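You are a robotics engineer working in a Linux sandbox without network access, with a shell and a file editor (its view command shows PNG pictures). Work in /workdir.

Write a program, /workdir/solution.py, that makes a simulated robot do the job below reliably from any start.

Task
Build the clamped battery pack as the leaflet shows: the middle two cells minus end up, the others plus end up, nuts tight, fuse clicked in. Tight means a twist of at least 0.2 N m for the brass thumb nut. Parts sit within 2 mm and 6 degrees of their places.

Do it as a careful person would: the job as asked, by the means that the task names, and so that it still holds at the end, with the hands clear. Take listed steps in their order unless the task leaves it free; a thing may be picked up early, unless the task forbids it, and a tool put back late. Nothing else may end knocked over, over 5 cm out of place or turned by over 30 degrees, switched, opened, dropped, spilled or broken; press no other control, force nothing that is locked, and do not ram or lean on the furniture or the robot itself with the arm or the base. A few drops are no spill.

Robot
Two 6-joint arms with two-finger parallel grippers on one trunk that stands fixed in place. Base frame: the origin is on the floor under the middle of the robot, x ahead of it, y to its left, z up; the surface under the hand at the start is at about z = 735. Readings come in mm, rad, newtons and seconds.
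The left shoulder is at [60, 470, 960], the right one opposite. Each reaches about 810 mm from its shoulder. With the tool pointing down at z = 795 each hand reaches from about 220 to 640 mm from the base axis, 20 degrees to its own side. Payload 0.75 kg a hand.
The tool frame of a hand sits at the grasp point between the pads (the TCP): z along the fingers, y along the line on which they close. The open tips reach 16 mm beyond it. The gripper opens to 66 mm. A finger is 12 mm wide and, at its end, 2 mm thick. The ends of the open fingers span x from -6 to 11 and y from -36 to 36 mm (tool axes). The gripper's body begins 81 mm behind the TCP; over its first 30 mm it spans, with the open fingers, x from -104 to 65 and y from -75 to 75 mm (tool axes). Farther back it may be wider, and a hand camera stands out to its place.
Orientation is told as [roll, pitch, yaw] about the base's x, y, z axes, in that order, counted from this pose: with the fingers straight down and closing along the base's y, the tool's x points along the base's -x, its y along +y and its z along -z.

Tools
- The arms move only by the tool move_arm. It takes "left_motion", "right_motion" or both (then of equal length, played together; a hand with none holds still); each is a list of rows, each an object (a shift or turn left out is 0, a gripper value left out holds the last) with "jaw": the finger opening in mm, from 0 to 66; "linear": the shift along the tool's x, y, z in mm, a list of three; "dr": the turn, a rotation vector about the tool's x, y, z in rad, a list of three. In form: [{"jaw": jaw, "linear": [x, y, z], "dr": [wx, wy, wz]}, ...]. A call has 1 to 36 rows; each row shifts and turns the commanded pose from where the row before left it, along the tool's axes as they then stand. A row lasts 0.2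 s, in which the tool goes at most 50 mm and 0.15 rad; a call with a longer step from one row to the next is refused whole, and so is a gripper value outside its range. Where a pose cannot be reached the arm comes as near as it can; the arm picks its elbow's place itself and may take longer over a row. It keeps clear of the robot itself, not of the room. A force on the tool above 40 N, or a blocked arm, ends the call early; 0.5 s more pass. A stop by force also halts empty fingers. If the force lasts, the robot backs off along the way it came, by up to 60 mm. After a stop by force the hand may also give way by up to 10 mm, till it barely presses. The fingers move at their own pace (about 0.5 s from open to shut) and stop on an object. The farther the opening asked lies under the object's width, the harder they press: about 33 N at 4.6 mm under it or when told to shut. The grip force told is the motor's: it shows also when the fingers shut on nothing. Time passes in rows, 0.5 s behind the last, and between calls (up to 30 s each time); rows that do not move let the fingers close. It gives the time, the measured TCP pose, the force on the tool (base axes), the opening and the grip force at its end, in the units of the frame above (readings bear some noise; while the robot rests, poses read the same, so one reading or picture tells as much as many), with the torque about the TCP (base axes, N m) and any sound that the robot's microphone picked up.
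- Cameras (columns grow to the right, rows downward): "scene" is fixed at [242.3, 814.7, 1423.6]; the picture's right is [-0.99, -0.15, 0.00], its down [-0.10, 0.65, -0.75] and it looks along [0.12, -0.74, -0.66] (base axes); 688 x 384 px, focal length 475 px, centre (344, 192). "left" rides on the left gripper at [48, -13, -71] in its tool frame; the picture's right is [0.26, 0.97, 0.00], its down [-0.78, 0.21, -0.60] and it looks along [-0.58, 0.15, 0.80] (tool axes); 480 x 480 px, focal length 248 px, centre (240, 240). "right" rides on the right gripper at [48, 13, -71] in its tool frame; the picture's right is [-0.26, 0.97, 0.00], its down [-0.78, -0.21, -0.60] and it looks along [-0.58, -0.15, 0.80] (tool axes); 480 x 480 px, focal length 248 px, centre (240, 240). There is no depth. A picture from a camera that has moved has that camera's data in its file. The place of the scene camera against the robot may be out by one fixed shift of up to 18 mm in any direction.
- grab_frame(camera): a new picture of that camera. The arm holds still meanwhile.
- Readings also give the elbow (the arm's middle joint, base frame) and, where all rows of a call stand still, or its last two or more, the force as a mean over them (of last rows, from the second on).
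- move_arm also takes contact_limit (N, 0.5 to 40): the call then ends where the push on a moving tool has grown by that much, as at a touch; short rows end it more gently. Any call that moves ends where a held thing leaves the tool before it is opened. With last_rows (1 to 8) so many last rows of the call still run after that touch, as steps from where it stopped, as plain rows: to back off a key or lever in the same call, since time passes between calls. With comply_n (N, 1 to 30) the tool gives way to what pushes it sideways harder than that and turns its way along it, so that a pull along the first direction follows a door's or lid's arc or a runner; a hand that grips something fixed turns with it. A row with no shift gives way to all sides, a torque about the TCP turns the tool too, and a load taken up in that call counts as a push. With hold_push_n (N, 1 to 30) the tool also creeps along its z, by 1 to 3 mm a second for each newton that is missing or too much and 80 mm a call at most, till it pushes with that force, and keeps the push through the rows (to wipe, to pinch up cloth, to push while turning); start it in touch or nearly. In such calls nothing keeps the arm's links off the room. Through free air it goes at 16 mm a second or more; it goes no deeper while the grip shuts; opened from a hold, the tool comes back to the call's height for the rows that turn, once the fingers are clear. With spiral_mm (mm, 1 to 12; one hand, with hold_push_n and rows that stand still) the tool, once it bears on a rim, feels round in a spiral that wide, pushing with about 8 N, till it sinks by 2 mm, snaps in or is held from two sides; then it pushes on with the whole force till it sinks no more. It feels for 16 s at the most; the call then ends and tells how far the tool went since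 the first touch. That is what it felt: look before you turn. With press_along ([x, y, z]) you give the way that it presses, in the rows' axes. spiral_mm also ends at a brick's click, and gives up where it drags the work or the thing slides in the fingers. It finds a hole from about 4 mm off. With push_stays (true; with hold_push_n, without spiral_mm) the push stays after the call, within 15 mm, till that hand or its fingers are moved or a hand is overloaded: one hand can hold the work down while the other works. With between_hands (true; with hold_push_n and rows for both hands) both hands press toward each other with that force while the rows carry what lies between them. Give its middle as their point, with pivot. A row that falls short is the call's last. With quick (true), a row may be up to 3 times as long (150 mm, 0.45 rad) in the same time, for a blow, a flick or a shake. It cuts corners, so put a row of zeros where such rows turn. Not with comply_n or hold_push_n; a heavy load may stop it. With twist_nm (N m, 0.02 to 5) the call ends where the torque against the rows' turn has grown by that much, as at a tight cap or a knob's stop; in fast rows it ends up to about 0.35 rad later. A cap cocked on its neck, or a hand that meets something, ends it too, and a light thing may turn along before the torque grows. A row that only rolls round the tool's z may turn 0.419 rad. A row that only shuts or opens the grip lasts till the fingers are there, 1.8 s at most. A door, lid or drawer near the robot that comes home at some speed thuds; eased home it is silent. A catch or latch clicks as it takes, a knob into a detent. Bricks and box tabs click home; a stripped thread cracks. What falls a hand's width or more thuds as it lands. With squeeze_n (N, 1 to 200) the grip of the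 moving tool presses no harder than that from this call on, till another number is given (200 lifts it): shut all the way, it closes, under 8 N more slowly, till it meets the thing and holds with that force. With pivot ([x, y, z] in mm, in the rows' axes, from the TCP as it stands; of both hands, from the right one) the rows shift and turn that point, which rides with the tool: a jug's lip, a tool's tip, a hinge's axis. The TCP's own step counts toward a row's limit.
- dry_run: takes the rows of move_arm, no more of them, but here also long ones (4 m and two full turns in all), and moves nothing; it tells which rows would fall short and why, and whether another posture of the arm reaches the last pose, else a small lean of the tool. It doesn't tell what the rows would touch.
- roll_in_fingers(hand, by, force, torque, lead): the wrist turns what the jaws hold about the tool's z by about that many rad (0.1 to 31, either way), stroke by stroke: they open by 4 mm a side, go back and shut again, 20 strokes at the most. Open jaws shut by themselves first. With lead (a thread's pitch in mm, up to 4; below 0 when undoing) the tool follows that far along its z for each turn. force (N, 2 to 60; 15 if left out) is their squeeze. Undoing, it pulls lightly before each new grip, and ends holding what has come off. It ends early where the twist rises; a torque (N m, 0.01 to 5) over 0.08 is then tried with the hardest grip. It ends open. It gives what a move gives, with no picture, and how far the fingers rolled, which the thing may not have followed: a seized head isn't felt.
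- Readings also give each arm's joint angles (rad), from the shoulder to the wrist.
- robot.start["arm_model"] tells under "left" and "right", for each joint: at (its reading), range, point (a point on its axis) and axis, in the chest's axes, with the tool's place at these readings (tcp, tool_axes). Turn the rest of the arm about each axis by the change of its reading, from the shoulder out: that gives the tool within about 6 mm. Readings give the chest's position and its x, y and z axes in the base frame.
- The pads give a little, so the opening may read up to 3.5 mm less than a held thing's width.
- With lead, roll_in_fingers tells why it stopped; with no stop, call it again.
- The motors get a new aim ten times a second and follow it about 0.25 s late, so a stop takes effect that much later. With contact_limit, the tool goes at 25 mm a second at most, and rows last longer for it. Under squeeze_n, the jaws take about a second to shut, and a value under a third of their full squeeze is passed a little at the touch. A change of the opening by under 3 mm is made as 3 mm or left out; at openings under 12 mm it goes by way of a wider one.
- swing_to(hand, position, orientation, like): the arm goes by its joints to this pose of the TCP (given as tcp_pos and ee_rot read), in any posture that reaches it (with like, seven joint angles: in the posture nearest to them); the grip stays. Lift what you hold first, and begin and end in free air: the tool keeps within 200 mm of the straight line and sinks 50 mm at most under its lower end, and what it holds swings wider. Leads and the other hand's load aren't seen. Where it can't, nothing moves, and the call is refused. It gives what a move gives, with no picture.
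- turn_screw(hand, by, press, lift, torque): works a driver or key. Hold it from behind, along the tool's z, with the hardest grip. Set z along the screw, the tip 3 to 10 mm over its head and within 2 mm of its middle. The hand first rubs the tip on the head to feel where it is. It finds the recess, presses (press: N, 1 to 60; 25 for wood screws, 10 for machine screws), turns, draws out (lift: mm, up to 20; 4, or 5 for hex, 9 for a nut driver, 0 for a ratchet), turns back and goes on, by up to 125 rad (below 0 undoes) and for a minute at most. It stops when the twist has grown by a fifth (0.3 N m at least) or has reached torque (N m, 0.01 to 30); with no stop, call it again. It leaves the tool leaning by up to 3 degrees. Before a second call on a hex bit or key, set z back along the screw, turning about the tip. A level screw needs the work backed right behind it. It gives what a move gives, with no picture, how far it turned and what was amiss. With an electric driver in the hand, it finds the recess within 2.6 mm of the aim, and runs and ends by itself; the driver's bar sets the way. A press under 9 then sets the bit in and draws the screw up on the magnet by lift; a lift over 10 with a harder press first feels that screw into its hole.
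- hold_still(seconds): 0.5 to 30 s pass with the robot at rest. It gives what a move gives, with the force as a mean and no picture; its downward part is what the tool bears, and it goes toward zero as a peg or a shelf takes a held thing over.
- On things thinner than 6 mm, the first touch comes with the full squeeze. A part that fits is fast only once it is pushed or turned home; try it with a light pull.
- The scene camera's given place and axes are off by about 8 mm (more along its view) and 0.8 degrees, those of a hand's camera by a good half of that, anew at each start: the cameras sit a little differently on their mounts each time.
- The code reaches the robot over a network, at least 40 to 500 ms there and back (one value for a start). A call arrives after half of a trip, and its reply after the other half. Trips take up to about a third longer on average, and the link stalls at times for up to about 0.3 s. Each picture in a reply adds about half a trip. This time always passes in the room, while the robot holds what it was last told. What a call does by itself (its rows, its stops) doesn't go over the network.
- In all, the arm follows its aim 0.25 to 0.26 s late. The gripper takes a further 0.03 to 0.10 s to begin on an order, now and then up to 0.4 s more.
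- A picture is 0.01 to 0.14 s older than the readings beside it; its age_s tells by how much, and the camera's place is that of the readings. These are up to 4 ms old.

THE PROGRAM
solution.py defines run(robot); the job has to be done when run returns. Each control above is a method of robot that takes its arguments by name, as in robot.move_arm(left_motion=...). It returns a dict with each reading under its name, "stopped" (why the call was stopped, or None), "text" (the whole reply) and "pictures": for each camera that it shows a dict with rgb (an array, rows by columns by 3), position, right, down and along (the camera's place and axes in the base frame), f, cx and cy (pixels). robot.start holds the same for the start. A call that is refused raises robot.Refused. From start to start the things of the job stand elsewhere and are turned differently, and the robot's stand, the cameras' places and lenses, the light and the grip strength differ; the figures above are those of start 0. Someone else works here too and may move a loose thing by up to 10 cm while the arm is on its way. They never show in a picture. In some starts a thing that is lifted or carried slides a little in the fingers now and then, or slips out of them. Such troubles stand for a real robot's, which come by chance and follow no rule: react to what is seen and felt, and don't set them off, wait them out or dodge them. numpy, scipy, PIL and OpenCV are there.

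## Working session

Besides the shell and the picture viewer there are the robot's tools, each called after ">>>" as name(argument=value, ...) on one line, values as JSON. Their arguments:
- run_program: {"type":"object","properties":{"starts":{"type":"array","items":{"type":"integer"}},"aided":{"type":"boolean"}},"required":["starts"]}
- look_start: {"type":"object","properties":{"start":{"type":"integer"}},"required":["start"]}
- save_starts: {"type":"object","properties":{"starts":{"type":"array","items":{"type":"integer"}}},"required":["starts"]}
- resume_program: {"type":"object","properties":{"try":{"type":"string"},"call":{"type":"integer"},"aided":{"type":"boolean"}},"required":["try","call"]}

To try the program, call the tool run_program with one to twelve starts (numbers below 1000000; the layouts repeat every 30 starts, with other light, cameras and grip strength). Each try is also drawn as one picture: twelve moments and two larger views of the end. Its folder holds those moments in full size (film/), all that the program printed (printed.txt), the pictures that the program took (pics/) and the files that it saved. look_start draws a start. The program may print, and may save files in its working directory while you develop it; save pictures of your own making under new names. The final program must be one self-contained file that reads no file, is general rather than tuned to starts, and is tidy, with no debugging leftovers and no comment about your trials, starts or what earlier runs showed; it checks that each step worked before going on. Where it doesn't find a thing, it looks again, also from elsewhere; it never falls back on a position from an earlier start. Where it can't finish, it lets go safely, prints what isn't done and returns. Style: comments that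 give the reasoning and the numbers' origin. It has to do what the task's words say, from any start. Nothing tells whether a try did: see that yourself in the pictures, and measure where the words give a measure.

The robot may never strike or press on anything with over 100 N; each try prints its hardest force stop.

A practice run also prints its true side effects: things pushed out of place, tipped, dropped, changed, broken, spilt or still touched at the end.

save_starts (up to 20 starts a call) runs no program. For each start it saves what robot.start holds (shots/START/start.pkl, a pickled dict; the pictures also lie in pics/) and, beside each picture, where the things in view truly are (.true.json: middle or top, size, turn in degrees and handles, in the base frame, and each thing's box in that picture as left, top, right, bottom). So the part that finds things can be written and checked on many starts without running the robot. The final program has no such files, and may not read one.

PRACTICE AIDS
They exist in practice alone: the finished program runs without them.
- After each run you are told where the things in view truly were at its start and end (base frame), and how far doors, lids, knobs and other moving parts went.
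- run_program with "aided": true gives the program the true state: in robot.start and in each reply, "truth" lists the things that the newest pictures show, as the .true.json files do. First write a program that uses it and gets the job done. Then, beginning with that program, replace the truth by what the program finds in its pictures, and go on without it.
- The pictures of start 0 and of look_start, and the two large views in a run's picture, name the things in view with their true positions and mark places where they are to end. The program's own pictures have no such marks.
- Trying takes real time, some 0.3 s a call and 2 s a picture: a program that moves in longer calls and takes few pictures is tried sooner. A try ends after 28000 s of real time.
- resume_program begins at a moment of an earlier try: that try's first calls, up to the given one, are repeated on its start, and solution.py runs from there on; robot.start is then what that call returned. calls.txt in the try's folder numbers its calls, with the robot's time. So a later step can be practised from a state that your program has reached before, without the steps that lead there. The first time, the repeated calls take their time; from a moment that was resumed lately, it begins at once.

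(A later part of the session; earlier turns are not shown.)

View /workdir/runs/015_start7/film.png

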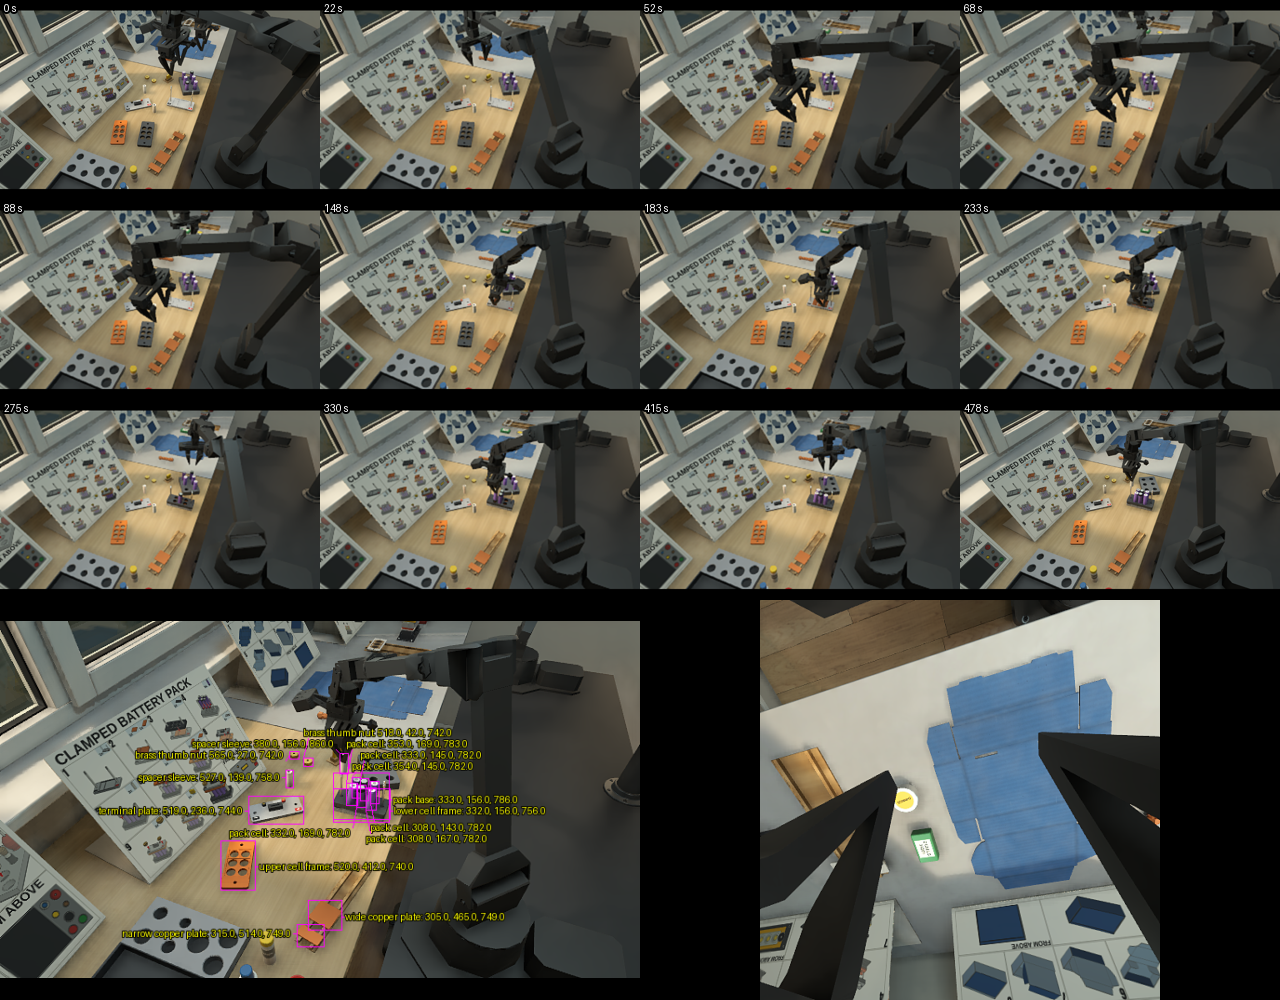

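```bash
cd /workdir && ls && wc -l src/*.py && cat p_dev.py build.py
```

```text
build.py
cal010.pkl
col.pkl
dev.json
dev0.py
fits006.pkl
fits007.pkl
fits009.pkl
fr.py
head.py
kin0.py
lay.py
lib.py
m1.py
m10.py
m11.py
m12.py
m13.py
m14.py
m15.py
m16.py
m17.py
m18.py
m19.py
m2.py
m20.py
m21.py
m22.py
m23.py
m24.py
m25.py
m26.py
m27.py
m28.py
m29.py
m3.py
m30.py
m31.py
m4.py
m5.py
m6.py
m7.py
m8.py
m9.py
mont.py
mounts010.pkl
p_dev.py
p_pulse.py
p_round.py
p_survey.py
pics
plot.py
rec.py
runs
sc.py
shots
solution.py
src
start0
tri.py
v
vis0.py
   81 src/a_geom.py
  196 src/b_arm.py
  254 src/c_shapes.py
  331 src/d_vision.py
  186 src/e_world.py
  236 src/f_plan.py
  334 src/g_steps.py
 1618 total
import pickle,copyreg,traceback,os,time,json
_SH={s.name:s for s in list(COUNTS)+[RODS,WELL]}
class _P(pickle.Pickler):
    def persistent_id(s,o):
        if isinstance(o,Shape) and o.name in _SH: return o.name
        if isinstance(o,Rec): return 'robot'
def _load(f,robot):
    class U(pickle.Unpickler):
        def persistent_load(s,p): return robot if p=='robot' else _SH[p]
        def find_class(s,m,n): return globals()[n] if n in('Job','Arm','World','Thing','Fit','Move') else super().find_class(m,n)
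    return U(f).load()
class _P2(_P):
    def reducer_override(s,o):
        if type(o).__name__ in('Job','Arm','World','Thing','Fit','Move'): return (copyreg._reconstructor,(dict,dict,{'__cls':type(o).__name__}),None,None,iter(o.__dict__.items()))
        return NotImplemented
def _thaw(o,seen):
    if id(o) in seen: return seen[id(o)]
    if isinstance(o,dict) and '__cls' in o:
        x=seen[id(o)]=object.__new__(globals()[o['__cls']]); x.__dict__.update({k:_thaw(v,seen) for k,v in o.items() if k!='__cls'}); return x
    if isinstance(o,list):
        x=seen[id(o)]=[]; x+=[_thaw(v,seen) for v in o]; return x
    return o
def thaw(path,robot):
    k,n,j=_load(open(path,'rb'),robot); return k,n,_thaw(j,{})
class Rec:
    Refused=Exception
    def __init__(s,robot): s.r=robot; s.start=robot.start; s.n=0; s.f=open('rec.pkl','wb'); s.Refused=robot.Refused; s.dump('start',{},robot.start); s.t=0
    def dump(s,name,kw,rep):
        rep=dict(rep); rep['pictures']={c:{k:v for k,v in p.items() if k!='rgb'} for c,p in (rep.get('pictures') or {}).items()}; pickle.dump((s.n,name,kw,rep),s.f); s.f.flush()
    def __getattr__(s,name):
        def call(**kw):
            s.n+=1; rep=getattr(s.r,name)(**kw); s.dump(name,kw,rep); s.t=rep.get('t',s.t)
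            if rep.get('stopped') or 'out of reach' in rep['text'] or 'would meet' in rep['text']: LOG('!!',name,rep.get('stopped'),rep['text'][:160])
            return rep
        return call
R=None; LOGF=None
def LOG(*a,loud=False):
    t=' '.join(np.array2string(np.asarray(x,float),precision=1,suppress_small=True,separator=',').replace(' ','') if isinstance(x,(np.ndarray,tuple)) else ('%.2f'%x if isinstance(x,float) else str(x)) for x in a)
    LOGF.write(f'{R.n:4d} {R.t:6.0f} {t}\n'); LOGF.flush()
    if loud: print(R.n,t)
def six(T): v=unstep(T); return np.r_[v[:3],v[3:]/DEG]
def wrapm(cls,name,before=None,after=None):
    f=getattr(cls,name)
    def g(s,*a,**k):
        c=before(s,*a,**k) if before else None
        r=f(s,*a,**k)
        if after: after(s,c,r,*a,**k)
        return r
    setattr(cls,name,g)
FITS=[]
def _fit(v,c,r,shape,guess,prior,blockers=(),*a,**k): v.__dict__.setdefault('drawn',[]).append((shape,r,blockers)); FITS[:]=FITS[-3:]+[(shape.name,r)]
def fs(k=-1): n,f=FITS[k]; return f'{n[:4]}:'+('%.2f/%.2f'%(f.share,f.shown) if f else 'None')
def instrument():
    wrapm(View,'fit',after=_fit)
    wrapm(Arm,'land',lambda s,*a,**k:R.n,lambda s,c,r,hand,*a,**k:LOG('  land',r,R.n-c,(s.hand-hand)[:3,3],'F',s.force))
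    wrapm(Arm,'line',None,lambda s,c,r,hand,pace=10,**k:pace<5 and LOG('  line z%.1f'%(hand[2,3]-TABLE),(s.hand-hand)[:3,3],'F',s.force))
    wrapm(Arm,'grip',None,lambda s,c,r,j,**k:LOG('  grip',float(j),s.jaw))
    wrapm(Job,'check_held',lambda s,v:v.arm.held.grip,lambda s,c,r,v:LOG('  held',fs(),six(v.arm.held.grip@inv(c))))
    wrapm(Job,'sight_pack',lambda s,*a,**k:s.pack,lambda s,c,r,*a,**k:LOG('  pack',r,fs(-2),fs(),six(inv(c)@s.pack)))
    wrapm(Job,'check_seated',lambda s,task,thing,fit,*a:LOG('  seated',fs(),fit and six(inv(s.pack@thing.seat)@fit.pose)))
    wrapm(Job,'pick',lambda s,t,m:(LOG(' pick',t.shape.name,t.middle,m.arm.side,'cost',float(m.cost),'w',float(m.width),'lean %.0f'%(angle_between((t.pose@m.grip)[:3,2],-Z)/DEG),'to',m.end[:3,3]),t.pose)[1],lambda s,c,r,t,m:LOG('  picked',r,fs(),(t.pose-c)[:3,3]))
    wrapm(Job,'search',lambda s,sh,*a:LOG(' SEARCH',sh.name,loud=True))
    wrapm(Job,'set_down',lambda s,t,m:LOG(' set_down',m.end[:3,3],'%.0f'%(yaw_of(m.end)/DEG)))
    wrapm(Job,'vantage',None,lambda s,c,r,v,h:LOG('  vantage',rot(-Z*yaw_of(h))@(r-h)[:3,3]))
def save(job,k):
    with open(f'ck{k}.pkl','wb') as f: _P2(f).dump((k,R.n,job))
def run(robot):
    global R,LOGF
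    R=Rec(robot); LOGF=open('log.txt','w'); instrument(); cfg=json.load(open('/workdir/dev.json')); t0=time.process_time()
    try:
        k0=-2
        if robot.start['t']>1:
            k0,R.n,job=thaw(cfg['resume'],R)
            for a in job.arms: a.read(robot.start)
        else: job=Job(R)
        for k in range(k0,cfg.get('upto',len(TASKS))):
            if k>-2: save(job,k)
            LOG('STEP',k,TASKS[k].words if k>=0 else '')
            job.survey() if k==-2 else job.place_base() if k==-1 else job.do(TASKS[k])
        save(job,k+1)
    except Exception as e:
        LOG('FAIL',k,repr(e),loud=True); LOGF.write(traceback.format_exc()); LOGF.flush()
import sys,glob
parts=sorted(glob.glob('/workdir/src/[a-y]_*.py'))
s=''.join(open(p).read() for p in parts)
for extra in sys.argv[1:]: s+='\n\n'+open('/workdir/'+extra).read()
open('/workdir/solution.py','w').write(s)
```

```bash
cd /workdir && cat src/a_geom.py src/b_arm.py
```

```text
import functools
import math

import cv2
import numpy as np
from scipy.spatial import ConvexHull
from scipy.spatial.transform import Rotation

# ---------------------------------------------------------------------------
# Geometry.  Lengths are in mm, angles in rad, poses are 4 x 4 matrices.
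# ---------------------------------------------------------------------------
DEG = math.pi / 180
X, Y, Z = np.eye(3)
TABLE = 735.0                              # height of the bench, from the task
BENCH = (200, 760), (-440, 640)            # the stretch of it, in x and y, that is searched
POINT_DOWN = np.diag([-1.0, 1.0, -1.0])    # the tool's axes at roll = pitch = yaw = 0
norm, inv = np.linalg.norm, np.linalg.inv


def rot(vector):
    return cv2.Rodrigues(np.asarray(vector, float))[0]


def rotvec(matrix):
    return Rotation.from_matrix(matrix[..., :3, :3]).as_rotvec()


def pose(place=(0, 0, 0), axes=np.eye(3)):
    """A pose, or an array of them where place or axes have leading axes."""
    out = np.zeros(np.broadcast_shapes(np.shape(place)[:-1], axes.shape[:-2]) + (4, 4))
    out[..., :3, :3], out[..., :3, 3], out[..., 3, 3] = axes, place, 1
    return out


def flat(x, y, z=0.0, yaw=0.0):
    """Pose of a thing that stands level."""
    return pose((x, y, z), rot(Z * yaw))


def carry(frame, points):
    return np.asarray(points, float) @ frame[:3, :3].T + frame[:3, 3]


def step(six):
    """Pose of a shift (first three numbers) and a turn (last three)."""
    return pose(six[:3], rot(six[3:]))


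def unstep(frame):
    return np.concatenate([frame[..., :3, 3], rotvec(frame)], -1)


def yaw_of(frame):
    return math.atan2(frame[1, 0], frame[0, 0])


def wrap(angle):
    return (angle + math.pi) % (2 * math.pi) - math.pi


def unit(vector):
    return vector / np.maximum(norm(vector, axis=-1, keepdims=True), 1e-9)


def grid(*axes):
    """All combinations of the values, one to a row."""
    return np.stack(np.meshgrid(*axes, indexing='ij'), -1).reshape(-1, len(axes)).astype(float)


def angle_between(a, b):
    return math.acos(np.clip(unit(a) @ unit(b), -1, 1))


def between(a, b, share):
    """The pose that lies this share of the way from a to b."""
    return a @ step(unstep(inv(a) @ b) * share)


def spread(shift, turn):
    """Information matrix of a pose known to these standard deviations (one or three each)."""
    return np.diag(1 / np.r_[np.broadcast_to(shift, 3), np.broadcast_to(turn, 3)] ** 2)


# ---------------------------------------------------------------------------
# Arms.  Link lengths and joint ranges are those of robot.start["arm_model"].
# The "hand" frame has the tool's axes, with its origin midway between the
# very ends of the fingertips, because those are what has to be placed.
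# ---------------------------------------------------------------------------
UPPER_ARM, ELBOW_OFFSET, FOREARM, WRIST_TO_TCP = 300.0, 60.0, 300.0, 199.8
LINK_TO_TOOL = np.array([[0, 0, 1], [0, 1, 0], [-1, 0, 0.0]])
JOINT_LOW = np.array([-3.0, -1.75, 0.36, -1.6, 0.25, -2.85])   # elbow bent, wrist not straight
JOINT_HIGH = np.array([3.0, 1.205, 3.0, 1.6, 2.1, 2.85])
TCP_TO_HAND = pose((3.3, 0, 15.7))
WIDEST = 66.0
# What the readings leave out, and about how large it is: six joint offsets, the shoulder's
# shift, the roll axis' shift, and the camera's turn about the fingertips.
ERROR_SPREAD = np.array([0.01, 0.02, 0.02, 0.04, 0.04, 0.04, 3, 3, 3, 0.5, 0.5, 0.004, 0.004, 0.004])


def about(axis, angle):
    """Rotations about one coordinate axis, for an array of angles."""
    out = np.zeros(np.shape(angle) + (3, 3))
    i, j = (axis + 1) % 3, (axis + 2) % 3
    out[..., axis, axis] = 1
    out[..., i, i] = out[..., j, j] = np.cos(angle)
    out[..., j, i] = np.sin(angle)
    out[..., i, j] = -np.sin(angle)
    return out


def shoulder(sign):
    return np.array([60.0, 470.0 * sign, 960.0])


def tcp_pose(place, angles):
    return pose(place, Rotation.from_euler('xyz', angles).as_matrix() @ POINT_DOWN)


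def forward(joints, sign):
    """TCP poses and elbow places for joint angles (any leading axes)."""
    q = np.moveaxis(joints, -1, 0)
    axes = about(2, -sign * q[0]) @ about(1, q[1])
    elbow = shoulder(sign) + axes @ [ELBOW_OFFSET, 0, UPPER_ARM]
    axes = axes @ about(1, q[2] - math.pi / 2)
    wrist = elbow + axes[..., 0] * FOREARM
    axes = axes @ about(0, -sign * q[3]) @ about(1, q[4]) @ about(0, -sign * q[5])
    return pose(wrist + axes[..., 0] * WRIST_TO_TCP, axes @ LINK_TO_TOOL), elbow


def inverse(tcp, sign):
    """Elbow-up joint angles for TCP poses.  Out of reach, the elbow comes out straight."""
    wrist = tcp[..., :3, 3] - WRIST_TO_TCP * tcp[..., :3, 2] - shoulder(sign)
    bearing = np.arctan2(wrist[..., 1], wrist[..., 0])
    span, upper = norm(wrist, axis=-1), math.hypot(UPPER_ARM, ELBOW_OFFSET)
    kink = math.atan2(ELBOW_OFFSET, UPPER_ARM)
    rise = np.arccos(np.clip((upper ** 2 + span ** 2 - FOREARM ** 2) / (2 * upper * span), -1, 1))
    bend = np.arccos(np.clip((span ** 2 - upper ** 2 - FOREARM ** 2) / (2 * upper * FOREARM), -1, 1))
    lift, fold = np.arccos(wrist[..., 2] / span) - rise - kink, bend + kink
    forearm = about(2, bearing) @ about(1, lift + fold - math.pi / 2)
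    rest = np.swapaxes(forearm, -1, -2) @ tcp[..., :3, :3] @ LINK_TO_TOOL.T
    return np.stack([-sign * bearing, lift, fold,
                     -sign * np.arctan2(rest[..., 1, 0], -rest[..., 2, 0]),
                     np.arccos(np.clip(rest[..., 0, 0], -1, 1)),
                     -sign * np.arctan2(rest[..., 0, 1], rest[..., 0, 2])], -1)


def jacobian(function, values, nudge=1e-6):
    middle = function(values)
    return middle, np.array([function(values + e) - middle for e in np.eye(len(values)) * nudge]).T / nudge


class Trouble(Exception):
    """A step did not go as planned."""


class Arm:
    """One arm: where its hand truly is, and moves that allow for the joints' friction."""

    def __init__(self, robot, side):
        self.robot, self.side, self.sign = robot, side, 1 if side == 'left' else -1
        self.errors = np.zeros(len(ERROR_SPREAD))
        self.mount = None            # the camera's pose in the hand frame
        self.wood = np.zeros(3)      # the bench's colour in that camera
        self.held = None             # the thing in the fingers
        self.command = None          # the TCP pose last commanded, None where that is not known
        self.read(robot.start)

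    def read(self, reply):
        """Take in a reply.  The rounded joint angles are refined with the TCP and elbow readings."""
        get = lambda name: np.array(reply[f'{self.side}_{name}'], float)
        told = get('joint angles')[[0, 1, 3, 4, 5, 6]]
        tcp = tcp_pose(get('tcp_pos'), get('ee_rot'))

        def misfit(joints):
            at, elbow = forward(joints, self.sign)
            off = unstep(inv(tcp) @ at)
            return np.r_[off[:3] / 0.1, (elbow - get('elbow')) / 0.1, off[3:] / 7e-4, (joints - told) / 7e-4]

        off, slope = jacobian(misfit, told)
        self.joints = told - np.linalg.lstsq(slope, off, rcond=None)[0]
        self.jaw, self.force, self.torque = float(get('gripper_width')), get('ft_force'), get('wrist_torque')
        self.text = reply['text']

    def hand_at(self, joints, errors=None):
        errors = self.errors if errors is None else errors
        tcp = forward(joints + errors[:6], self.sign)[0]
        return pose(errors[6:9]) @ tcp @ pose((*errors[9:11], 0)) @ TCP_TO_HAND

    def camera_at(self, joints, errors):
        return self.hand_at(joints, errors) @ pose(axes=rot(errors[11:])) @ self.mount

    def joints_for(self, hands):
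        tcp = pose(-self.errors[6:9]) @ hands @ inv(pose((*self.errors[9:11], 0)) @ TCP_TO_HAND)
        return inverse(tcp, self.sign) - self.errors[:6]

    def reaches(self, hands, margin=0.0):
        joints = self.joints_for(hands)
        return ((joints > JOINT_LOW + margin) & (joints < JOINT_HIGH - margin)).all(-1)

    @property
    def hand(self):
        return self.hand_at(self.joints)

    def lag(self, joints, way):
        """How far each joint rests from its command after moving the given way (-1 to 1).

        Measured in free air: a sag under gravity, and a friction band that at
        the shoulder grows with the wrist's distance from it.
        """
        tcp = forward(joints, self.sign)[0]
        out = norm((tcp[:3, 3] - WRIST_TO_TCP * tcp[:3, 2] - shoulder(self.sign))[:2])
        sag = np.array([0, 0.054 * out - 0.5, 8.5, 0, -0.8, 0])
        band = np.array([2.4, 0.026 * out + 9.5, 9.0, 2.2, 4.5, 3.0])
        return (sag - band * way) / 1000

    def jump(self, joints):
        """Swing to these joint angles, which also makes the commanded pose known."""
        tcp = forward(joints, self.sign)[0]
        place, turn = tcp[:3, 3].round(1), Rotation.from_matrix(tcp[:3, :3] @ POINT_DOWN).as_euler('xyz').round(3)
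        self.read(self.robot.swing_to(hand=self.side, position=place.tolist(), orientation=turn.tolist(),
                                      like=np.insert(joints, 2, 0).tolist()))
        self.command = tcp_pose(place, turn)

    def play(self, commands, jaw=None, **options):
        """Command these joint angles row by row.  Tells whether all rows ran."""
        if self.command is None:
            self.command = forward(self.joints - self.lag(self.joints, 0), self.sign)[0]
        rows = []
        for tcp in forward(np.array(commands), self.sign)[0]:
            move = unstep(inv(self.command) @ tcp)
            for left in range(int(max(norm(move[:3]) / 48, norm(move[3:]) / 0.145)) + 1, 0, -1):   # a row's limits
                # The robot takes rows to 0.1 mm and 0.1 mrad; summing just those keeps the command exact.
                move = unstep(inv(self.command) @ tcp) / left
                move = np.r_[move[:3].round(1), move[3:].round(4)]
                self.command = self.command @ step(move)
                rows.append({'linear': move[:3].tolist(), 'dr': move[3:].tolist()})
        if jaw is not None:
            rows[0]['jaw'] = float(jaw)
        for first in range(0, len(rows), 36):
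            reply = self.robot.move_arm(**{f'{self.side}_motion': rows[first:first + 36]}, **options)
            self.read(reply)
            if reply['stopped'] or 'out of reach' in self.text or 'would meet' in self.text:
                self.command = forward(self.joints, self.sign)[0] if reply['stopped'] else None
                return False
        return True

    def follow(self, path, **options):
        """Go through these joint angles, each commanded with the lag that its way there brings."""
        path = np.vstack([self.joints, path])
        # Under a milliradian or so a joint does better to stay where it is stuck.
        ways = np.tanh(np.diff(path, axis=0) * min(len(path) - 1, 6) / 1e-3)
        return self.play([q - self.lag(q, way) for q, way in zip(path[1:], ways)], **options)

    def straight(self, start, end, pace):
        """Joint angles along a straight move of the hand, by `pace` mm a row."""
        move = unstep(inv(start) @ end)
        count = int(max(norm(move[:3]) / pace, norm(move[3:]) / 0.1)) + 1
        return self.joints_for(np.array([between(start, end, (i + 1) / count) for i in range(count)]))

    def line(self, hand, pace=10.0, **options):
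        return self.follow(self.straight(self.hand, hand, pace), **options)

    def land(self, hand, aside, tall, back=Z * 7, tries=4):
        """Come to rest within `aside` mm of a pose sideways and `tall` mm in height.

        The joints stick about a millimetre off, anew each time, so a poor landing is simply done again.
        """
        for attempt in range(tries):
            above = pose(back) @ hand
            self.follow(np.vstack([self.straight(self.hand, above, 10), self.straight(above, hand, 4)]))
            off = self.hand[:3, 3] - hand[:3, 3]
            if norm(off[:2]) < aside * (1 + attempt / 4) and abs(off[2]) < tall * (1 + attempt / 4):
                return True
        return False

    def grip(self, jaw, **options):
        self.read(self.robot.move_arm(**{f'{self.side}_motion': [{'jaw': float(jaw)}]}, **options))
```

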